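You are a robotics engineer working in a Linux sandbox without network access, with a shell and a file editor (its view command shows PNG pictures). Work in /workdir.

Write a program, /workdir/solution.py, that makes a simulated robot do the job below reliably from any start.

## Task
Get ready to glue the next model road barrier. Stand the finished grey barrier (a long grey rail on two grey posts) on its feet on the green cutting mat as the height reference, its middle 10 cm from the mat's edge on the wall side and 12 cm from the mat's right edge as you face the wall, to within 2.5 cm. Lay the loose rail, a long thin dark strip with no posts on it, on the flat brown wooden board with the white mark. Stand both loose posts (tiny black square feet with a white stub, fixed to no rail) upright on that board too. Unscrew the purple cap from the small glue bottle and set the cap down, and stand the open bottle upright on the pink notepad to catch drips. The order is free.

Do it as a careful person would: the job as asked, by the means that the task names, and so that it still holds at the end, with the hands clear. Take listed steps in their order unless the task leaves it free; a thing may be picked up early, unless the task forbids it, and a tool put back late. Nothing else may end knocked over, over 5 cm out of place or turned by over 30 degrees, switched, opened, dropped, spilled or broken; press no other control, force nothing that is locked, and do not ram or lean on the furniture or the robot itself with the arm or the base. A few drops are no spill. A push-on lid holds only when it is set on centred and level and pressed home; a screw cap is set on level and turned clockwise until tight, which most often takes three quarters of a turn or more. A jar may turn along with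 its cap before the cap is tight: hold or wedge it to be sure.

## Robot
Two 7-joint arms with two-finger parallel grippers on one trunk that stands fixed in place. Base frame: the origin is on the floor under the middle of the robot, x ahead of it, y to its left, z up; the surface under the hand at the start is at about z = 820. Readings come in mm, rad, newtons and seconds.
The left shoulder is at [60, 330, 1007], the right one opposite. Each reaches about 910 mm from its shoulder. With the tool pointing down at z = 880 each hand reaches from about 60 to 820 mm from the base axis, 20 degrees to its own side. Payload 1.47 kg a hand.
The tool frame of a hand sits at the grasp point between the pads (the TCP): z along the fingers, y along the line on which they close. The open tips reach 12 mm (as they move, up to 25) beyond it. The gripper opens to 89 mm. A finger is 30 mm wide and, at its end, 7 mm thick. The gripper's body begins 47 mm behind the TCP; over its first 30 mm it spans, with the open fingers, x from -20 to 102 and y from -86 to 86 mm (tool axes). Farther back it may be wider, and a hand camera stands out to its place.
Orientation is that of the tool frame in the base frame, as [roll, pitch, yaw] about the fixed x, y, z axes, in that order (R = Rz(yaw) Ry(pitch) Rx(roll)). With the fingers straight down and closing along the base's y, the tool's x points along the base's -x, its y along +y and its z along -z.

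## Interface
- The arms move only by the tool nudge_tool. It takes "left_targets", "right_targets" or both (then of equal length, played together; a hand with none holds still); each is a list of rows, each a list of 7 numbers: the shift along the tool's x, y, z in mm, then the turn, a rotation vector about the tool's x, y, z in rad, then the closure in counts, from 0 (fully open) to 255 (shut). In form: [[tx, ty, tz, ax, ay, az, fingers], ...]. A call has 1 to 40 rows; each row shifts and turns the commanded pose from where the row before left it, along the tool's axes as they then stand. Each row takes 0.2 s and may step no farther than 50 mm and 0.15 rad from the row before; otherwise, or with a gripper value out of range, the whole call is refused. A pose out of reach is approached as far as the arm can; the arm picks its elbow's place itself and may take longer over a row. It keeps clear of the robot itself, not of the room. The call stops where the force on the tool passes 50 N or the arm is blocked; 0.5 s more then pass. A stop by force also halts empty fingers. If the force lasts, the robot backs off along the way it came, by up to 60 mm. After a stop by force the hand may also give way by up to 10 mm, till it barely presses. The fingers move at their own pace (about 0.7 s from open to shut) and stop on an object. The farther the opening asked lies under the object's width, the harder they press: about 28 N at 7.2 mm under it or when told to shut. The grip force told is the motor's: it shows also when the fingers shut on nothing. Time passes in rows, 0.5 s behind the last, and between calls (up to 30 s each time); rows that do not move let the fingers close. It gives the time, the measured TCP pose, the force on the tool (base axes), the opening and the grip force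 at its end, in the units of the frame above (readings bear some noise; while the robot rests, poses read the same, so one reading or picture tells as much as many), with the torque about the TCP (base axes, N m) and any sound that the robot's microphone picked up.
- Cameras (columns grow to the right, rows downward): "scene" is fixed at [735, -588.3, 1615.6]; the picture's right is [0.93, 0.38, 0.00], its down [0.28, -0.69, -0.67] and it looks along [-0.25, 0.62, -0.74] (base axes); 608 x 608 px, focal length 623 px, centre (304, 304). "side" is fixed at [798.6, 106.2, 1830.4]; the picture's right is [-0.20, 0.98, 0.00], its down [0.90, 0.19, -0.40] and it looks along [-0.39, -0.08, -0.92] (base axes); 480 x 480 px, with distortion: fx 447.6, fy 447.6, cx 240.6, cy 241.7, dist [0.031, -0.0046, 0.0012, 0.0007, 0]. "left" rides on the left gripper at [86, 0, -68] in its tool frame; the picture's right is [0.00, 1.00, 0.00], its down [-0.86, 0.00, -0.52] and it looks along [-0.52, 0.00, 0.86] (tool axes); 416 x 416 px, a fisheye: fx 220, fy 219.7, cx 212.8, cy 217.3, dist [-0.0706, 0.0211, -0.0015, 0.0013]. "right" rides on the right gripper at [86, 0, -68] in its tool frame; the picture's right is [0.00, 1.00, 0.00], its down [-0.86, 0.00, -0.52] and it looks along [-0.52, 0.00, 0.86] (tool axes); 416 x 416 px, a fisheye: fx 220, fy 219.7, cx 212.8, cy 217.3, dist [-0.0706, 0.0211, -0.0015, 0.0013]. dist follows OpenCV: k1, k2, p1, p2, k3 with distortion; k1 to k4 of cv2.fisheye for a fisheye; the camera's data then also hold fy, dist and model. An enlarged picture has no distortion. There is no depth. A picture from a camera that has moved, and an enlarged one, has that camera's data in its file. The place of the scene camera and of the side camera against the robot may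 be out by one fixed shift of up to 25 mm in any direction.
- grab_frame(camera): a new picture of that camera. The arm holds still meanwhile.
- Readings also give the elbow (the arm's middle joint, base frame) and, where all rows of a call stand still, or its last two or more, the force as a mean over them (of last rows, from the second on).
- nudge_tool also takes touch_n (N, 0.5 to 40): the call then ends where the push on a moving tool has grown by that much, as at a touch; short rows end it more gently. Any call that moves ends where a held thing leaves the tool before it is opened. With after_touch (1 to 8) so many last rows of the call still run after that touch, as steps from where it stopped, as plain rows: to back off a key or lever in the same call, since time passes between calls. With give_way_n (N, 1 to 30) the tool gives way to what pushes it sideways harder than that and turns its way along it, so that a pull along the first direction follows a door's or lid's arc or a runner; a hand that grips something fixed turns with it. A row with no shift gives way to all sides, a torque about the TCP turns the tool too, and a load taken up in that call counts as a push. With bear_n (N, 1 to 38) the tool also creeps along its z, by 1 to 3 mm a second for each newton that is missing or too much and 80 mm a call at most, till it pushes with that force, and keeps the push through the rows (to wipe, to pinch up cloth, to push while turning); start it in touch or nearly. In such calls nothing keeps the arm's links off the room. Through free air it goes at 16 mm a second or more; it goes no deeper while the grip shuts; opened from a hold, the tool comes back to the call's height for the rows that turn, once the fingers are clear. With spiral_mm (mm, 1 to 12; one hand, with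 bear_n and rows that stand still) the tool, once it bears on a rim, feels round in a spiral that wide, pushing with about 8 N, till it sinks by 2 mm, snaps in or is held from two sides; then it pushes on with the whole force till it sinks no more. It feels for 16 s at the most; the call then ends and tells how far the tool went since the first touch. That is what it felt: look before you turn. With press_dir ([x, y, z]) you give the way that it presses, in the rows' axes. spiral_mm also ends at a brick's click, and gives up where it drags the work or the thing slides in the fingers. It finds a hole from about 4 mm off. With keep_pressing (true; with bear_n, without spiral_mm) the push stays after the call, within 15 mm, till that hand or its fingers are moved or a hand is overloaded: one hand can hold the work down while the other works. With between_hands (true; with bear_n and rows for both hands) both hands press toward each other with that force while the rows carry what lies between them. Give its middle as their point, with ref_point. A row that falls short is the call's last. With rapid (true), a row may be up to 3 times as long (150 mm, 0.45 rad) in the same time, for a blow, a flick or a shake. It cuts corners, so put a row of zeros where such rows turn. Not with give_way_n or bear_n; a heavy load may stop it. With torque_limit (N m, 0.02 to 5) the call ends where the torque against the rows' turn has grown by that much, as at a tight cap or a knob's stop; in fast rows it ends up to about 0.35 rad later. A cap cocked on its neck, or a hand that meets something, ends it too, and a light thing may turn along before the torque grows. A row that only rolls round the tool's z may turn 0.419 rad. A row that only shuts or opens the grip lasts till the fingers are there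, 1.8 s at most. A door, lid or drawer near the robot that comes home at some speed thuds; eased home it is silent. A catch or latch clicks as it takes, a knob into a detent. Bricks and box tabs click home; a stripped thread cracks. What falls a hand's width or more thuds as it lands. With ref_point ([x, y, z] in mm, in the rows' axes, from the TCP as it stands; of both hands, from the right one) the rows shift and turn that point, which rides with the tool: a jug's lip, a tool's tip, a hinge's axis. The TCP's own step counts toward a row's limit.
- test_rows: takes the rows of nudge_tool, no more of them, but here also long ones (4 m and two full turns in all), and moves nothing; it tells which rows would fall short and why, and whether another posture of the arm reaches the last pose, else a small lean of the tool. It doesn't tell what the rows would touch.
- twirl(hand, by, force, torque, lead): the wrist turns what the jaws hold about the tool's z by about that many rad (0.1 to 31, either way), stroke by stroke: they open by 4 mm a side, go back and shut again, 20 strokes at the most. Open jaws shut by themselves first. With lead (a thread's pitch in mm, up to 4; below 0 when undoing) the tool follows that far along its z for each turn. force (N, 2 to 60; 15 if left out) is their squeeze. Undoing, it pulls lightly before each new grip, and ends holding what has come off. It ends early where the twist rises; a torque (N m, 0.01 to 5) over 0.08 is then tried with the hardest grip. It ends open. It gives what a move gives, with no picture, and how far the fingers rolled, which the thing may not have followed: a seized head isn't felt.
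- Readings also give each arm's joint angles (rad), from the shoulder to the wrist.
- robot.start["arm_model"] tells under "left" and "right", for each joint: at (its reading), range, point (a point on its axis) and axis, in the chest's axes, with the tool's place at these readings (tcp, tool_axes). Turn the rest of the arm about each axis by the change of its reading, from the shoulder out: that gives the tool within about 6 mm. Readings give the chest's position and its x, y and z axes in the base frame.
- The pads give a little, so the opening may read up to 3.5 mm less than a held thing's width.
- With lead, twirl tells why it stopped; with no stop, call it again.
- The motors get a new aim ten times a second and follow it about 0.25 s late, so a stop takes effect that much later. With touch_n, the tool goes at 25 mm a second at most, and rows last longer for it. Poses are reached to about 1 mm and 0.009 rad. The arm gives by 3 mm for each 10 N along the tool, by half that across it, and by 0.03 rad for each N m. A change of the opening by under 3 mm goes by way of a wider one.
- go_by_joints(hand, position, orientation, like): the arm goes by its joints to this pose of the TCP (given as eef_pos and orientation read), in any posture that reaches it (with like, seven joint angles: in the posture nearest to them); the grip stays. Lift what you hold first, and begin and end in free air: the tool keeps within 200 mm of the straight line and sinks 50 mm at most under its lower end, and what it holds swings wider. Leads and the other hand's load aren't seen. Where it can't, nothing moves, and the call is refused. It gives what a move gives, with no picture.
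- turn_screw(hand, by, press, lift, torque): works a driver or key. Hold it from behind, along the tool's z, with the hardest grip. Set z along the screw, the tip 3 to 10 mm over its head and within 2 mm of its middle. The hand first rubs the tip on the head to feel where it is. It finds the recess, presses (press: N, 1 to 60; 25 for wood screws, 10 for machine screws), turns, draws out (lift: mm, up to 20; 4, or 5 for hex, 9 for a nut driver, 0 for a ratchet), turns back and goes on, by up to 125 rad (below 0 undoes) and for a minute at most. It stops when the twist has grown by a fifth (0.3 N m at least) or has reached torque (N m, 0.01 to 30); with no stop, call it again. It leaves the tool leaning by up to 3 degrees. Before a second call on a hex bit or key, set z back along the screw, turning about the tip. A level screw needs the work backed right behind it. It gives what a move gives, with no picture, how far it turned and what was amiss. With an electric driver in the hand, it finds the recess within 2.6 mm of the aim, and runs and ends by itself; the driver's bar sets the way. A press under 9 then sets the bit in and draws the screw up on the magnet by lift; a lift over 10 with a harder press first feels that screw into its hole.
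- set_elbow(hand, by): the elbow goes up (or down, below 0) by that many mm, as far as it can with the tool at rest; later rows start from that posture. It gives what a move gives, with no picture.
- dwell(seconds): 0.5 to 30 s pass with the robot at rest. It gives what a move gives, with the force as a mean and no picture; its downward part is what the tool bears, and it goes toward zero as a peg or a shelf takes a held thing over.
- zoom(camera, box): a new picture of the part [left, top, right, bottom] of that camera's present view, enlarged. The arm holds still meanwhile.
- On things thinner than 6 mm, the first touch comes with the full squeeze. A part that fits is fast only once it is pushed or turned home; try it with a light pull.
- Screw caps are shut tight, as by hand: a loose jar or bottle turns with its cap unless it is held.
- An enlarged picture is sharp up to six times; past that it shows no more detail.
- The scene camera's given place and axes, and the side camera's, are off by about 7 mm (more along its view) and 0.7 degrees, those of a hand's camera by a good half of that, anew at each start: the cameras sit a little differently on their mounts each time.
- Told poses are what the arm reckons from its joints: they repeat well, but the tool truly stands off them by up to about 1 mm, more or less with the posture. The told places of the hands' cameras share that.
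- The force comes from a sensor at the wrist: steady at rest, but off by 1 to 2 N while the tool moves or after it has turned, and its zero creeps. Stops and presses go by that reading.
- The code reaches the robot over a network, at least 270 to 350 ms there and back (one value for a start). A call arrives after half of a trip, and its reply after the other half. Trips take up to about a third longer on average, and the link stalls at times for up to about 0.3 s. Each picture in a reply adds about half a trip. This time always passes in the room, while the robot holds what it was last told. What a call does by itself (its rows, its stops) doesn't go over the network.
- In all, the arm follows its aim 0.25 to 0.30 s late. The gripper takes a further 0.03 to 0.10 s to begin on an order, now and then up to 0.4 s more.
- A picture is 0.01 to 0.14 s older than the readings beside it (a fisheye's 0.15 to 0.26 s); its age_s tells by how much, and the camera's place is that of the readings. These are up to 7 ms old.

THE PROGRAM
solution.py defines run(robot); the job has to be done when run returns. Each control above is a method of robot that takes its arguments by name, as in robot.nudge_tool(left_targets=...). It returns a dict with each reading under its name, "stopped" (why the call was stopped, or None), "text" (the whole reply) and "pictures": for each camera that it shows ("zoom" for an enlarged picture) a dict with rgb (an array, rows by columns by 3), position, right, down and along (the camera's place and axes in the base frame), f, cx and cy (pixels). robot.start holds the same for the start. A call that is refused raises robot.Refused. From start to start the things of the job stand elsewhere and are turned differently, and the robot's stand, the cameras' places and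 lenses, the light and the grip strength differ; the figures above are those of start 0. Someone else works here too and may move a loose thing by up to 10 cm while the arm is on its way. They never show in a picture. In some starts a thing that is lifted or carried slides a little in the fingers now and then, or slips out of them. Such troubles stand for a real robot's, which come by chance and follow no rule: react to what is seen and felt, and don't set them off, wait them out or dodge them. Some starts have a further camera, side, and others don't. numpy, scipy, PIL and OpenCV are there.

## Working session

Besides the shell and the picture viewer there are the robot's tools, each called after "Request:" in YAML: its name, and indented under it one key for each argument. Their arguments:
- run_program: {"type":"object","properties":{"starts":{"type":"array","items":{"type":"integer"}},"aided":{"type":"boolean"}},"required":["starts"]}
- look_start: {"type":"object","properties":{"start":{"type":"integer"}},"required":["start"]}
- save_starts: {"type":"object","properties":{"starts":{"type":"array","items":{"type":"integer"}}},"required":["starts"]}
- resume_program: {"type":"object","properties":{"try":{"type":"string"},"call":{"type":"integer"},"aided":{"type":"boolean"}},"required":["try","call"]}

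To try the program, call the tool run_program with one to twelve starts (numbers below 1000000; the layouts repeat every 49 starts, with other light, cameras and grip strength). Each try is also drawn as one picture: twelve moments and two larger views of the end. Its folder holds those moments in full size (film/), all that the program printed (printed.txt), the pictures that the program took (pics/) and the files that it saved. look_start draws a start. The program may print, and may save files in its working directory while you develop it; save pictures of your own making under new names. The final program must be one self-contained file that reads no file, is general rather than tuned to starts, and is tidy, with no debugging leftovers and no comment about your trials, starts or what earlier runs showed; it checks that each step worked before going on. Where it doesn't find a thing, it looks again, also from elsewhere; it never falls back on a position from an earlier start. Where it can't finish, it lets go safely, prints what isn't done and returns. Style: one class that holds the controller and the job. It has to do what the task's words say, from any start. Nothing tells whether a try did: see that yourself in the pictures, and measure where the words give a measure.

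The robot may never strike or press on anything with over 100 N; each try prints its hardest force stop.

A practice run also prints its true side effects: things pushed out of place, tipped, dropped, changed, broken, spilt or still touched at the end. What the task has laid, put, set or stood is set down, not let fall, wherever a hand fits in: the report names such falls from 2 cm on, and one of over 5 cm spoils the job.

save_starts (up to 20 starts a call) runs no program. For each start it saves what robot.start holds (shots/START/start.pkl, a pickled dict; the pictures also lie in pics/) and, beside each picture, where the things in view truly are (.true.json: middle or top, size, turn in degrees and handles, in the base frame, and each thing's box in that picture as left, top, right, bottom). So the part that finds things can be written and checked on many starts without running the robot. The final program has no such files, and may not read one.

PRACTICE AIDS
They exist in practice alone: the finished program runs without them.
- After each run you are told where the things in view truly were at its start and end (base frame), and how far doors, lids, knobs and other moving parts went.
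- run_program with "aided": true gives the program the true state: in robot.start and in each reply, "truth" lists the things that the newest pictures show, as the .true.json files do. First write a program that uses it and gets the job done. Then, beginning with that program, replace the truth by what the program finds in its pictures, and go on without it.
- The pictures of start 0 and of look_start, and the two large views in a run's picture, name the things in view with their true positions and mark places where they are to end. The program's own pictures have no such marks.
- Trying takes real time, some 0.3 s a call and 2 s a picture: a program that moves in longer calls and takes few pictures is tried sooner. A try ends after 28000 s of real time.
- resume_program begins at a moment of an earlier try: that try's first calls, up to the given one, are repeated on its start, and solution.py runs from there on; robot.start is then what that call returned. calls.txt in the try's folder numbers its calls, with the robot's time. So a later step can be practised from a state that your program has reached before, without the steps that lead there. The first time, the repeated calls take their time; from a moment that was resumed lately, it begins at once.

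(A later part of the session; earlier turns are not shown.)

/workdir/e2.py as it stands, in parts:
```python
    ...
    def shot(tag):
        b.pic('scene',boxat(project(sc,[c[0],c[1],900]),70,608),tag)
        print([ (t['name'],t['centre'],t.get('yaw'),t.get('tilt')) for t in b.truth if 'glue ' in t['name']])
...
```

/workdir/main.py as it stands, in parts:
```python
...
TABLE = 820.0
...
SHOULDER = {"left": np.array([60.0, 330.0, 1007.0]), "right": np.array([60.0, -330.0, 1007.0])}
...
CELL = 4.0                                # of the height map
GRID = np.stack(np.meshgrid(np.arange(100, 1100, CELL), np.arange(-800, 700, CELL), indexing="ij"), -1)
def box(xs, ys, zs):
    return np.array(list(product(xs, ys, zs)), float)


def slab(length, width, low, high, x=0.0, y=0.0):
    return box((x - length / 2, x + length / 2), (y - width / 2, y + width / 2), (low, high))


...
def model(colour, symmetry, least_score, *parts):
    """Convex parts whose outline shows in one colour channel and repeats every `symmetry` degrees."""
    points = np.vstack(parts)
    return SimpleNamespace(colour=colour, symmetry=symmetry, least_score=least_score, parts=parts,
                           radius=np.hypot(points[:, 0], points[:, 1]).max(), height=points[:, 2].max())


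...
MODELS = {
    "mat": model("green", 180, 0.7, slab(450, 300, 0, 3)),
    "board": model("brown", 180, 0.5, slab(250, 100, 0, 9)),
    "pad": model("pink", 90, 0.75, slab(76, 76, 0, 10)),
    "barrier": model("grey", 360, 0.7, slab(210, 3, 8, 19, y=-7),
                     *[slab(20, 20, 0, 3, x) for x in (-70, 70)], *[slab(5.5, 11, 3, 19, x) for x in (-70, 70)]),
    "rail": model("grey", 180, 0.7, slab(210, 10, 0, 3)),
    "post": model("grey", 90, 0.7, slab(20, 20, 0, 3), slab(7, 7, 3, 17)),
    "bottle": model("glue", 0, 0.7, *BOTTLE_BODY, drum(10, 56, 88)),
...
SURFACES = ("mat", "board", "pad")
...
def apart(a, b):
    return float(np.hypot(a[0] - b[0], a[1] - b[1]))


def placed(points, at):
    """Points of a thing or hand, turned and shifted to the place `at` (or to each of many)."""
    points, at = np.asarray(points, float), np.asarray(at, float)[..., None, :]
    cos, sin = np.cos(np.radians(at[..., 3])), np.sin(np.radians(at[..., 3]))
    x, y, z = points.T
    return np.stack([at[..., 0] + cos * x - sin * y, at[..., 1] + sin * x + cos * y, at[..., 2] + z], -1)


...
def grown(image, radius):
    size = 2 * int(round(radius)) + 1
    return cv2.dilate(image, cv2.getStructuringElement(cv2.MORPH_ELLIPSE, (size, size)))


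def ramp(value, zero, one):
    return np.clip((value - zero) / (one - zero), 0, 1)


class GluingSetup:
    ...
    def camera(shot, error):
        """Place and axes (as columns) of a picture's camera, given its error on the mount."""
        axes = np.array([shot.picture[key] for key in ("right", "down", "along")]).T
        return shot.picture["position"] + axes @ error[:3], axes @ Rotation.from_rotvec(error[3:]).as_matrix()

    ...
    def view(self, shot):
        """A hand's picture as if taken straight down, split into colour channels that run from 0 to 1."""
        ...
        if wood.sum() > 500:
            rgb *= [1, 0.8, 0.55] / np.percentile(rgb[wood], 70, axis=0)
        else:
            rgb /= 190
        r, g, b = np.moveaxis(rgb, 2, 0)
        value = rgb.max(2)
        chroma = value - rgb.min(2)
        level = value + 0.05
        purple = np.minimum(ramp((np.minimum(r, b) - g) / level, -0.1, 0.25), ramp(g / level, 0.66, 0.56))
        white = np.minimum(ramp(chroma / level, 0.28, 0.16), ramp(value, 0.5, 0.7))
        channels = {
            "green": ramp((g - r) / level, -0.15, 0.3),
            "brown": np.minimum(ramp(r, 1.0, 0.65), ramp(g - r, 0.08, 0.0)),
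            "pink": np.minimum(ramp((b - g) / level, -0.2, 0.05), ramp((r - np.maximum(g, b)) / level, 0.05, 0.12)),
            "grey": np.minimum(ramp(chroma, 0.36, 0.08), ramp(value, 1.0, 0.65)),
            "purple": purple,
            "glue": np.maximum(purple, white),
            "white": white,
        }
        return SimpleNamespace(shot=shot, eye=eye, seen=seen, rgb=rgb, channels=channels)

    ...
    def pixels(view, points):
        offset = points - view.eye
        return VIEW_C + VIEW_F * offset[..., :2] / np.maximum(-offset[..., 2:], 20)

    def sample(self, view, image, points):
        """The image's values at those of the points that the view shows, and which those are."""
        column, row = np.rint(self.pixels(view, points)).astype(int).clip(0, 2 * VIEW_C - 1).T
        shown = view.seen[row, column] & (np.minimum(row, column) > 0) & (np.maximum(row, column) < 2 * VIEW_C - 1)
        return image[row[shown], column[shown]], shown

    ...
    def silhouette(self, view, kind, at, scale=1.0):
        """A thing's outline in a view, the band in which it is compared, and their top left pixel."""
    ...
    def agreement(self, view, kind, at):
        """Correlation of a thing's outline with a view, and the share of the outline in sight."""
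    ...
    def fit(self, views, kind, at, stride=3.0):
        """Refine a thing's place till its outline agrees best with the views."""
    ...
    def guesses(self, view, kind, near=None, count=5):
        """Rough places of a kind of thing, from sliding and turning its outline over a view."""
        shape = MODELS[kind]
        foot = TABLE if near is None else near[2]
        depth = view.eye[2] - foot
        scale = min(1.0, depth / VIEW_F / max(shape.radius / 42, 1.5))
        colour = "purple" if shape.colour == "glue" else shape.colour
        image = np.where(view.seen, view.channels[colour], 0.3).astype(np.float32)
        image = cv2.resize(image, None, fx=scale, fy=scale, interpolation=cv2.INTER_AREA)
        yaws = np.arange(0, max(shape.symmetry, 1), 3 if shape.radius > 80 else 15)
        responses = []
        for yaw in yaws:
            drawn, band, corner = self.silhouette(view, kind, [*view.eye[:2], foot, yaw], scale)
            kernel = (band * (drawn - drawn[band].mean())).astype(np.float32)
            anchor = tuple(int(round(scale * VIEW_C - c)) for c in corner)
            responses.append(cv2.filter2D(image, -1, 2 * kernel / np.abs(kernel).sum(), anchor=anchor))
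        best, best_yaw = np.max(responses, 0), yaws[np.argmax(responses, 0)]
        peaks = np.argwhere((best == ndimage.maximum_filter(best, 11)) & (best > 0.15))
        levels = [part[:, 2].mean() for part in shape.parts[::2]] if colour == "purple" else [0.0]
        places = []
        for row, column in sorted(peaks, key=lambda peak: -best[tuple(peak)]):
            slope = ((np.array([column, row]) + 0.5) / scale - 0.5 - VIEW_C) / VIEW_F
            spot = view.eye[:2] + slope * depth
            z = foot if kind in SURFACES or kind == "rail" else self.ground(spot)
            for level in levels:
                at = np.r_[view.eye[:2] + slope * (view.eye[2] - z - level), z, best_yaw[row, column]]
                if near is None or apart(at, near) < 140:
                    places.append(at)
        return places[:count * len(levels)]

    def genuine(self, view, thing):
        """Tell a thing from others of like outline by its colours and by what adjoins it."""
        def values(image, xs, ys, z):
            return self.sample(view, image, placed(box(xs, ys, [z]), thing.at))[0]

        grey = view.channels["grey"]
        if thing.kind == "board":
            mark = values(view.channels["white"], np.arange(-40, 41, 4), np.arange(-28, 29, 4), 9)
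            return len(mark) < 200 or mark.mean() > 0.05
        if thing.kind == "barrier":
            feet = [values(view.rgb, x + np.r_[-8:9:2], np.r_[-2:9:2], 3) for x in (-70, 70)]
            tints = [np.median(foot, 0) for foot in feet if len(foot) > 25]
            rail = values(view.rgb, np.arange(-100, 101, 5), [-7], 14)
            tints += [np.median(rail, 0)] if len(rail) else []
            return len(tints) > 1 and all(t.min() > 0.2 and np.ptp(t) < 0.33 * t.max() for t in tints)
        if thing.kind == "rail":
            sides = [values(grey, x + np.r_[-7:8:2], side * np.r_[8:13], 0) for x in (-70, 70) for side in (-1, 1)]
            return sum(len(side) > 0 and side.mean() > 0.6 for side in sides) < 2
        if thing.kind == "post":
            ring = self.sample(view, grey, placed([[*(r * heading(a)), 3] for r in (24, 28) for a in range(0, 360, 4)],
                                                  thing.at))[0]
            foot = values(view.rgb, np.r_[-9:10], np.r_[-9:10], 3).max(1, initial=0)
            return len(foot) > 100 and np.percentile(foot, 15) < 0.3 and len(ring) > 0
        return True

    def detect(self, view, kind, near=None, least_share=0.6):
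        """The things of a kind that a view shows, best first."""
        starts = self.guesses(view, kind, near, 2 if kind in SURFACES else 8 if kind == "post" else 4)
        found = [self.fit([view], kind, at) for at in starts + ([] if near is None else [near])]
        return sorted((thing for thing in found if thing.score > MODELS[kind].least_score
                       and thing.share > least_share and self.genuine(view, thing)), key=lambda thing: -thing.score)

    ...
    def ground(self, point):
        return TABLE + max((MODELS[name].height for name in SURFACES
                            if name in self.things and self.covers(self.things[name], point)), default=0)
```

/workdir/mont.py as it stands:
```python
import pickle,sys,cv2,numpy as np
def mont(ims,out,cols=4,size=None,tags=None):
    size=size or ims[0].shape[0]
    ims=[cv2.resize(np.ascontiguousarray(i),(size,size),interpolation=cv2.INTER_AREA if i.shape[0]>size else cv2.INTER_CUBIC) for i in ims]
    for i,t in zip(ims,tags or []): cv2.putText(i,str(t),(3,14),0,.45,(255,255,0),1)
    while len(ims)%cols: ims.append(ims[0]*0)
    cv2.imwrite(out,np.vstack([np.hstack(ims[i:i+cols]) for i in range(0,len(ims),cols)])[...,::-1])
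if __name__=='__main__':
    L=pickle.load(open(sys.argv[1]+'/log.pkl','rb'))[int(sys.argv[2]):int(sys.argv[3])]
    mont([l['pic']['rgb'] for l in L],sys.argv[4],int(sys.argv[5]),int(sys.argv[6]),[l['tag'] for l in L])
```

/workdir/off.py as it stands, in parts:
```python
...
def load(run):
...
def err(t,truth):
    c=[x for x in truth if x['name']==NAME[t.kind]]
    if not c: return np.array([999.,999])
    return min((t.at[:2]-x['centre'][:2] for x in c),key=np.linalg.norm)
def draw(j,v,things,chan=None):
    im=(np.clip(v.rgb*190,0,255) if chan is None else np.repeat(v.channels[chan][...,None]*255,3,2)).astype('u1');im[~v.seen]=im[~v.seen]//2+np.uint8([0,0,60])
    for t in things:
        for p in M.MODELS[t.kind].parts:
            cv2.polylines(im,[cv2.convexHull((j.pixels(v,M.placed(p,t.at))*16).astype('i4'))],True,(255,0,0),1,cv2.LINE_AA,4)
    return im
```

```bash
cd /workdir; cat > t2.py <<'E'
from off import *
ims=[];tags=[]
j,shots,L=load('runs/005_start13')
for i,kind,at,h in((2,'post',[390,76,820,75],25),(7,'bottle',[530,-160,820,0],50),(8,'bottle',[530,-160,820,0],70),(2,'board',[540,50,820,90],150),(4,'rail',[430,280,850,90],150),(7,'barrier',[462,-88,820,-90],130)):
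    v=j.view(shots[i]);t=j.fit([v],kind,at);print(kind,t.at,t.score,t.share)
    u=j.pixels(v,t.at[:3]+[0,0,M.MODELS[kind].height/2]).astype(int);w=np.s_[max(0,u[1]-h):u[1]+h,max(0,u[0]-h):u[0]+h]
    im,band,c=j.silhouette(v,kind,t.at);full=np.zeros((740,740,3),'u1');full[c[1]:c[1]+im.shape[0],c[0]:c[0]+im.shape[1],0]=im;full[c[1]:c[1]+im.shape[0],c[0]:c[0]+im.shape[1],2]=band*90
    full[...,1]=v.channels[M.MODELS[kind].colour]*255
    ims+=[draw(j,v,[])[w],full[w]]
mont(ims[::2]+ims[1::2],'my/a.png',6,300)
E
python t2.py
```

```text
post [383.5  78.3 820.   74.5] 0.842520443668428 1.0
bottle [ 527.2 -162.1  820.     0. ] 0.7230910454773717 1.0
bottle [ 524.2 -159.2  820.     0. ] 0.629289314248903 0.8544683857294242
board [536.7  53.4 820.   90.1] 0.7424723697905196 1.0
rail [430.3 274.7 856.5  90.1] 0.873350645975027 1.0
barrier [460.8 -91.  820.  -90.4] 0.8662073156230655 1.0
```

View /workdir/my/a.png

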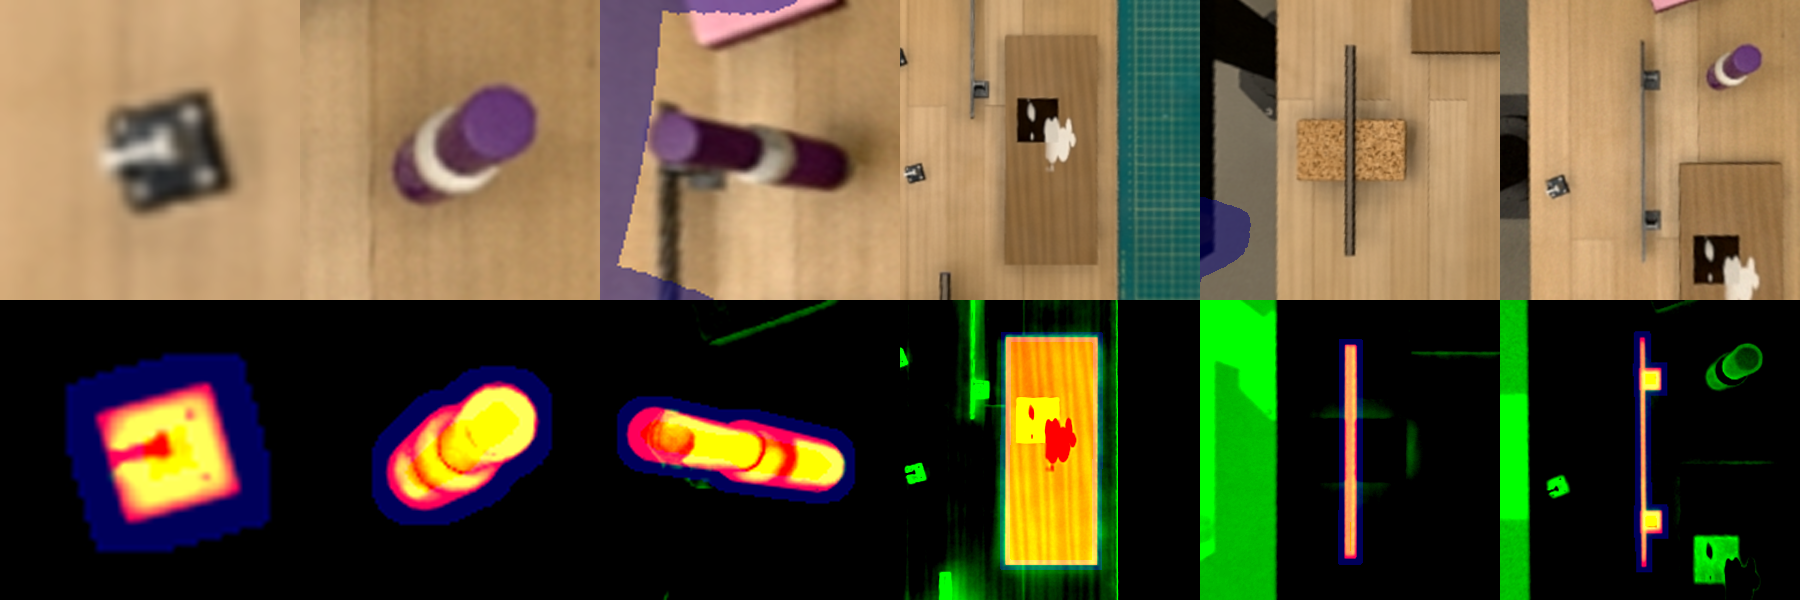

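```bash
cd /workdir; cat > ed.py <<'E'
def sub(*pairs,f='main.py'):
    s=open(f).read()
    for a,b in zip(pairs[::2],pairs[1::2]):
        assert s.count(a)==1,(s.count(a),a)
        s=s.replace(a,b)
    open(f,'w').write(s)
def method(name,new,f='main.py'):
    """replace a whole method (with decorator) by new text"""
    import re
    s=open(f).read()
    m=re.search(r'(    @\w+\n)?    def '+name+r'\(.*?\n(?=\n    (def |@|# ---)|\n\ndef |\Z)',s,re.S);assert m,name
    open(f,'w').write(s[:m.start()]+(new.strip('\n')+'\n' if new.strip() else '')+s[m.end()+(0 if new.strip() else 1):])
E
python - <<'E'
from ed import *
sub('''        purple = np.minimum(ramp((np.minimum(r, b) - g) / level, -0.1, 0.25), ramp(g / level, 0.66, 0.56))
        white = np.minimum(ramp(chroma / level, 0.28, 0.16), ramp(value, 0.5, 0.7))
''','''        purple = grown(np.min([ramp((np.minimum(r, b) - g) / level, 0.02, 0.16), ramp(g, 0.8, 0.65),
                               ramp(b / (r + 0.02), 0.6, 0.75)], 0), 1)
        white = np.minimum(ramp(chroma / level, 0.36, 0.22), ramp(value, 0.45, 0.65))
        neutral = ramp(chroma, 0.42, 0.08)
''','''            "grey": np.minimum(ramp(chroma, 0.36, 0.08), ramp(value, 1.0, 0.65)),
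''','''            "neutral": neutral,
            "grey": np.minimum(neutral, ramp(value, 1.0, 0.6)),
''','''"glue": np.maximum(purple, white),''','''"glue": np.minimum(purple + white, 1),''',
'model("grey", 90, 0.7, slab(20, 20, 0, 3), slab(7, 7, 3, 17))','model("neutral", 90, 0.7, slab(20, 20, 0, 3), slab(7, 7, 3, 18))',
'''        colour = "purple" if shape.colour == "glue" else shape.colour
''','''        colour = {"glue": "purple", "neutral": "grey"}.get(shape.colour, shape.colour)
''',
'''            z = foot if kind in SURFACES or kind == "rail" else self.ground(spot)
            for level in levels:
''','''            ground = TABLE if kind in SURFACES else self.ground(spot)
            for level, z in product(levels, ground + props):
''','''        places = []
''','''        props = np.array([0.0, 30.0] if kind == "rail" else [0.0])
        places = []
''','places[:count * len(levels)]','places[:count * len(levels) * len(props)]')
method('genuine','''
    def genuine(self, view, thing):
        """Tell a thing from others of like outline by its colours and by what adjoins it."""
        def values(image, xs, ys, z, turn=0):
            return self.sample(view, image, placed(box(xs, ys, [z]), thing.at + [0, 0, 0, turn]))[0]

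        grey = view.channels["grey"]
        if thing.kind == "board":
            face = values(view.rgb, np.r_[-115:116:10], np.r_[-40:41:10], 9)
            mark = values(view.channels["white"], np.r_[-40:41:4], np.r_[-28:29:4], 9)
            wooden = (face[:, 2] < 0.68 * face[:, 0]).sum() > 0.6 * len(face)
            return wooden and (len(mark) < 250 or mark.mean() > 0.05)
        if thing.kind == "barrier":
            patches = [values(view.rgb, x + np.r_[-8:9:2], np.r_[-2:9:2], 3) for x in (-70, 70)]
            patches.append(values(view.rgb, np.r_[-100:101:2], [-7], 14))
            tints = [np.median(patch, 0) for patch in patches if len(patch) > 25]
            return len(tints) > 1 and all(t.min() > 0.2 and np.ptp(t) < 0.33 * t.max() for t in tints)
        if thing.kind == "rail":
            sides = [values(grey, x + np.r_[-7:8:2], side * np.r_[8:13], 0) for x in (-70, 70) for side in (-1, 1)]
            return sum(len(side) > 0 and side.mean() > 0.65 for side in sides) < 2
        if thing.kind == "post":
            for turn in (0, 90):
                line = [values(grey, [x], np.r_[-12:13], 14, turn) for x in (-30, -25, -20, 20, 25, 30)]
                if all(across.max() > 0.5 for across in line if len(across)):
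                    return False
            foot = values(view.rgb, np.r_[-9:10], np.r_[-9:10], 3)
            return (foot.max(1, initial=0) < 0.4).sum() > 0.2 * len(foot)
        return True
''')
E
cat >> main.py <<'E'

    def gather(self, views, kind):
        """The things of a kind that the views agree on, best first."""
        found = []
        for view in views:
            for sighting in self.detect(view, kind, least_share=0.35 if kind == "mat" else 0.7):
                same = [thing for thing in found if apart(thing.at, sighting.at) < 18]
                if not same:
                    sighting.views = [view]
                    found.append(sighting)
                elif same[0].views[-1] is not view:
                    same[0].views.append(view)
                    if sighting.score > same[0].score:
                        same[0].at, same[0].score = sighting.at, sighting.score
        for thing in found:
            witnesses = [view for view in views if self.agreement(view, kind, thing.at)[1] > 0.3]
            witnesses.sort(key=lambda view: apart(view.eye, thing.at))
            thing.sightings = [(view, self.fit([view], kind, thing.at)) for view in witnesses[:4]]
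            thing.sightings = [(view, seen) for view, seen in thing.sightings if apart(seen.at, thing.at) < 18]
            thing.score = sum(seen.score for _, seen in thing.sightings) / len(witnesses[:4])
        return sorted(found, key=lambda thing: -thing.score)

    def calibrate(self, views):
        """Solve for how each hand's camera sits on its mount, so that all views of a thing agree."""
        things = [thing for thing in self.things.values() if thing.kind != "rail"]
        sightings = []
        for (index, thing), view in product(enumerate(things), views):
            seen = self.fit([view], thing.kind, thing.at)
            if seen.score > MODELS[thing.kind].least_score and seen.share > 0.7 and apart(seen.at, thing.at) < 20:
                shape = MODELS[thing.kind]
                spread = 0.6 * shape.radius if shape.radius > 80 else 0.0
                marks = box((-spread, spread), [0], [np.vstack(shape.parts)[:, 2].mean()])
                sightings.append((index, view, marks, placed(marks, seen.at) - view.eye))
        hands = list(SHOULDER)
        doubt = np.tile([3.0, 3.0, 3.0, 0.006, 0.006, 0.006], 2)

        def residuals(unknown):
            errors, shifts = (unknown[:12] * doubt).reshape(2, 6), unknown[12:].reshape(-1, 3)
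            misses = [0.6 * unknown[:12], 0.01 * unknown[12:]]
            for index, view, marks, rays in sightings:
                eye, axes = self.camera(view.shot, errors[hands.index(view.shot.hand)])
                rays = rays @ self.camera(view.shot, self.lens_error[view.shot.hand])[1] @ axes.T
                offset = placed(marks, things[index].at + np.insert(shifts[index], 2, 0)) - eye
                misses.append((rays * offset[:, 2:] / rays[:, 2:] - offset)[:, :2].ravel())
            return np.concatenate(misses)

        solved = optimize.least_squares(residuals, np.zeros(12 + 3 * len(things)), loss="soft_l1", f_scale=0.7)
        self.lens_error = dict(zip(hands, (solved.x[:12] * doubt).reshape(2, 6)))

    def chart(self, views):
        """Bound the height of all other things: a point is free if some view sees bare surface through it."""
        bare = []
        for view in views:
            r, g, b = np.moveaxis(cv2.GaussianBlur(view.rgb, (0, 0), 1.0), 2, 0)
            rough = cv2.blur(np.abs(view.rgb[..., 0] - cv2.blur(view.rgb[..., 0], (5, 5))), (5, 5)) > 0.035
            rough = grown(1 - grown(1 - rough.astype(np.uint8), 7), 9) > 0
            wood = (r > 0.55) & (np.abs(g - 0.79 * r) < 0.07 * r) & (np.abs(b - 0.53 * r) < 0.11 * r) & ~rough
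            mat = (cv2.blur(view.channels["green"], (5, 5)) > 0.2) & (g > 0.4) & (g < 0.95) & (b < 1.12 * g)
            bare.append(wood | mat | (view.channels["pink"] > 0.1) & (r > 0.8))
        heights = np.full(GRID.shape[:2], TABLE, np.float32)
        solid = np.ones(heights.shape, bool)
        levels = (0, 8, 14, 20, 27, 35, 45, 60, 80, 105, 135, 170)
        for level, above in zip(levels, levels[1:]):
            points = np.c_[GRID[solid], np.full(solid.sum(), TABLE + level)]
            free = np.zeros(len(points), bool)
            for view, image in zip(views, bare):
                through, shown = self.sample(view, image, points)
                free[shown] |= through
            solid[solid] = ~free
            if level == 0:
                labels, _ = ndimage.label(ndimage.binary_opening(~solid, iterations=2))
                bench = np.argwhere(np.isin(labels, 1 + np.flatnonzero(np.bincount(labels.ravel())[1:] > 3000)))
                self.on_table = cv2.fillConvexPoly(np.zeros(solid.shape, np.uint8),
                                                   cv2.convexHull(bench[:, ::-1].astype(np.int32)), 1) > 0
                solid &= ndimage.binary_erosion(self.on_table, iterations=2)
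            heights[solid] = TABLE + above
        for thing in self.things.values():
            under = grown(self.relief([thing]), 2 + MODELS[thing.kind].height // 50) > TABLE
            if thing.at[2] > self.ground(thing.at) + 10:
                under |= np.linalg.norm(GRID - thing.at[:2], axis=2) < 90
            heights[under] = np.minimum(heights[under], thing.at[2])
        self.clutter = heights

    @staticmethod
    def relief(things):
        heights = np.full(GRID.shape[:2], TABLE, np.float32)
        for thing in things:
            for part in MODELS[thing.kind].parts:
                outline = (placed(part, thing.at)[:, 1::-1] - GRID[0, 0, ::-1]) / CELL
                mask = cv2.fillConvexPoly(np.zeros(heights.shape, np.uint8),
                                          cv2.convexHull((outline * 16).astype(np.int32)), 1, cv2.LINE_8, 4) > 0
                heights[mask] = np.maximum(heights[mask], thing.at[2] + part[:, 2].max())
        return heights

    def height_map(self, margin, without=()):
        """Heights of all that is on the bench, widened by a margin."""
        things = [thing for name, thing in self.things.items() if name not in without]
        return grown(np.maximum(self.clutter, self.relief(things)), margin / CELL)
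E
cat > t3.py <<'E'
from off import *
ims=[]
for run in sorted(glob.glob(sys.argv[1])):
    j,shots,L=load(run);truth=shots[0].truth;t0=time.time()
    shots=[shots[i] for i in (0,1,2,3,4,7,8,9)];V=[j.view(s) for s in shots];print(run)
    for kind in('mat','board','pad','barrier','rail','post','bottle'):
        fs=j.gather(V,kind)
        print('  ',kind,[(round(float(t.score),2),len(t.views),round(float(np.linalg.norm(err(t,truth))))) for t in fs[:5]],end='')
        for n,t in zip(M.POSTS if kind=='post' else [kind],fs): j.things[n]=t
    j.calibrate(V);V=[j.view(s) for s in shots]
    print('\n  ',{h:e*[1,1,1,1e3,1e3,1e3] for h,e in j.lens_error.items()})
    for n,t in j.things.items():
        vs=sorted(V,key=lambda v:M.apart(v.eye,t.at));j.things[n]=t=j.fit(vs,t.kind,t.at);print('  ',n[:6],err(t,truth),round(t.score,2),t.at[2].round(1) if n=='rail' else '',end='')
    j.chart(V);print(time.time()-t0)
    im=cv2.applyColorMap(np.clip((j.clutter-820)*3,0,255).astype('u1'),cv2.COLORMAP_TURBO)[...,::-1].copy();im[~j.on_table]=90;im[j.relief(j.things.values())>820]//=2;ims.append(cv2.resize(im[::-1,::-1],None,fx=1.6,fy=1.6,interpolation=0))
cv2.imwrite('my/a.png',np.vstack([np.hstack(ims[:3]),np.hstack(ims[3:])])[...,::-1])
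E
python t3.py 'runs/005*'
```

```text
runs/005_start1
   mat [(0.88, 3, 6), (0.61, 1, 109)]   board [(0.81, 5, 7), (0.74, 1, 12)]   pad [(0.9, 1, 5)]   barrier [(0.88, 6, 5)]   rail [(0.85, 3, 4), (0.52, 1, 750), (0.44, 1, 39), (0.25, 1, 33), (0.1, 1, 251)]   post [(0.87, 5, 5), (0.87, 6, 5), (0.83, 1, 158), (0.79, 2, 41), (0.77, 1, 434)]   bottle [(0.7, 2, 5)]
   {'left': array([ 4.2,  1.4, -0.2,  2.2, -5. ,  6.2]), 'right': array([-2.5, -1.2, -1.3, -4.8, -7.9,  0.6])}
   mat [ 1.9 -0.9] 0.84    board [0.9 0.2] 0.76    pad [ 0.1 -2. ] 0.78    barrie [0.1 0.3] 0.86    rail [1.2 1.7] 0.8 848.4   first  [0.8 0.1] 0.86    second [0.9 0.1] 0.86    bottle [ 0.6 -0.1] 0.64 18.644327402114868
runs/005_start13
   mat [(0.76, 4, 5), (0.57, 1, 106), (0.21, 2, 118)]   board [(0.71, 6, 8)]   pad [(0.89, 4, 2)]   barrier [(0.85, 5, 5)]   rail [(0.81, 1, 522), (0.46, 3, 12), (0.46, 1, 20), (0.43, 1, 19), (0.39, 1, 39)]   post [(0.88, 5, 7), (0.87, 6, 6), (0.82, 1, 144), (0.81, 1, 95), (0.8, 2, 405)]   bottle [(0.65, 2, 3)]
   {'left': array([-5.5, -0.8,  4.8, 11.9, -1.8,  4.2]), 'right': array([ 0.8,  0.5, -4.9,  4.6,  1.9, -0.7])}
   mat [ 1.4 -1.4] 0.85    board [ 0.8 -0.7] 0.71    pad [-0.2 -0.7] 0.83    barrie [-0.3 -0.5] 0.83    rail [ 517.6 -148.4] 0.78 844.0   first  [ 0.5 -0.1] 0.86    second [ 0.2 -0.4] 0.86    bottle [-0.1 -0.2] 0.58 21.25391960144043
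runs/005_start19
   mat [(0.94, 3, 8), (0.74, 1, 110)]   board [(0.77, 6, 5)]   pad [(0.93, 3, 6)]   barrier [(0.87, 4, 4)]   rail [(0.87, 3, 5), (0.6, 1, 752), (0.44, 1, 23), (0.03, 1, 53)]   post [(0.88, 7, 7), (0.86, 6, 5), (0.79, 2, 178), (0.77, 2, 406), (0.7, 1, 533)]   bottle [(0.74, 3, 5)]
   {'left': array([ 2.9,  0.8, -0.2, -0.7,  4.3,  2.1]), 'right': array([-1.6,  1.8,  3. , -1.5,  0.5,  2. ])}
   mat [ 2.4 -0.1] 0.89    board [1.1 0.2] 0.73    pad [ 2.7 -1.5] 0.85    barrie [0.8 0.6] 0.84    rail [0.9 1.2] 0.82 847.8   first  [1.3 0.3] 0.86    second [1.  0.2] 0.86    bottle [1.3 0.5] 0.68 19.145180702209473
runs/005_start2
   mat [(0.86, 7, 9), (0.61, 2, 109), (0.46, 1, 111)]   board [(0.74, 5, 4)]   pad [(0.93, 4, 4)]   barrier [(0.87, 3, 2)]   rail [(0.81, 2, 547), (0.63, 2, 1), (0.56, 1, 238), (0.43, 1, 26), (0.4, 1, 755)]   post [(0.88, 6, 4), (0.87, 4, 2), (0.78, 2, 180), (0.77, 1, 58), (0.75, 1, 427)]   bottle [(0.58, 3, 4)]
   {'left': array([ 1.4,  1.9,  5.1, 10.6,  3. ,  2.3]), 'right': array([  0.7,   0.2,   5.5,  -1.9, -10.6,   1.8])}
   mat [ 2.1 -0.7] 0.89    board [1.8 0.5] 0.7    pad [ 0.6 -1.2] 0.79    barrie [-0.4  0.8] 0.85    rail [ 530.2 -139.9] 0.81 831.6   first  [0.2 1.2] 0.86    second [0.3 2. ] 0.85    bottle [ 1.2 -0.3] 0.56 18.544787168502808
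runs/005_start3
   mat [(0.81, 4, 6), (0.6, 1, 109), (0.57, 2, 108)]   board [(0.75, 5, 3), (0.38, 1, 56)]   pad [(0.9, 4, 3)]   barrier [(0.82, 3, 5)]   rail [(0.84, 2, 6), (0.8, 1, 544), (0.45, 1, 24), (0.39, 1, 741), (0.31, 1, 248)]   post [(0.87, 5, 5), (0.86, 4, 5), (0.77, 2, 438), (0.76, 1, 283)]   bottle [(0.72, 3, 3)]
   {'left': array([ 2.1,  1.1, -3.6,  4.6, -3.9,  7.2]), 'right': array([-2.5,  1.3, -2. , 11.1, -0.2,  6.5])}
   mat [2.1 0.3] 0.89    board [2.1 1.4] 0.69    pad [-0.4 -0.4] 0.88    barrie [-0.1  2.2] 0.72    rail [1.9 4.2] 0.79 848.4   first  [0.7 1.9] 0.86    second [1.3 2.6] 0.86    bottle [0.5 0.4] 0.62 18.791825771331787
runs/005_start9
   mat [(0.65, 4, 11)]   board [(0.61, 6, 6)]   pad [(0.59, 1, 6), (0.59, 2, 15)]   barrier [(0.62, 2, 9)]   rail [(0.85, 4, 6)]   post [(0.87, 6, 8), (0.85, 7, 8), (0.71, 1, 370), (0.42, 1, 16)]   bottle [(0.46, 1, 7)]
   {'left': array([-4.1,  4.1,  0.2,  0.2, -5.8, -7. ]), 'right': array([ -0. ,   6. , -10.1,  -5.3,  -1.7,  -6.6])}
   mat [0.1 1.1] 0.84    board [-1.3  0.1] 0.71    pad [ 1.6 -0.3] 0.89    barrie [-0.6  1.2] 0.74    rail [-2.3 -2.8] 0.77 847.6   first  [-1.6 -0.2] 0.87    second [-0.9 -0.2] 0.85    bottle [-0.3  0.7] 0.61 19.7423996925354
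```

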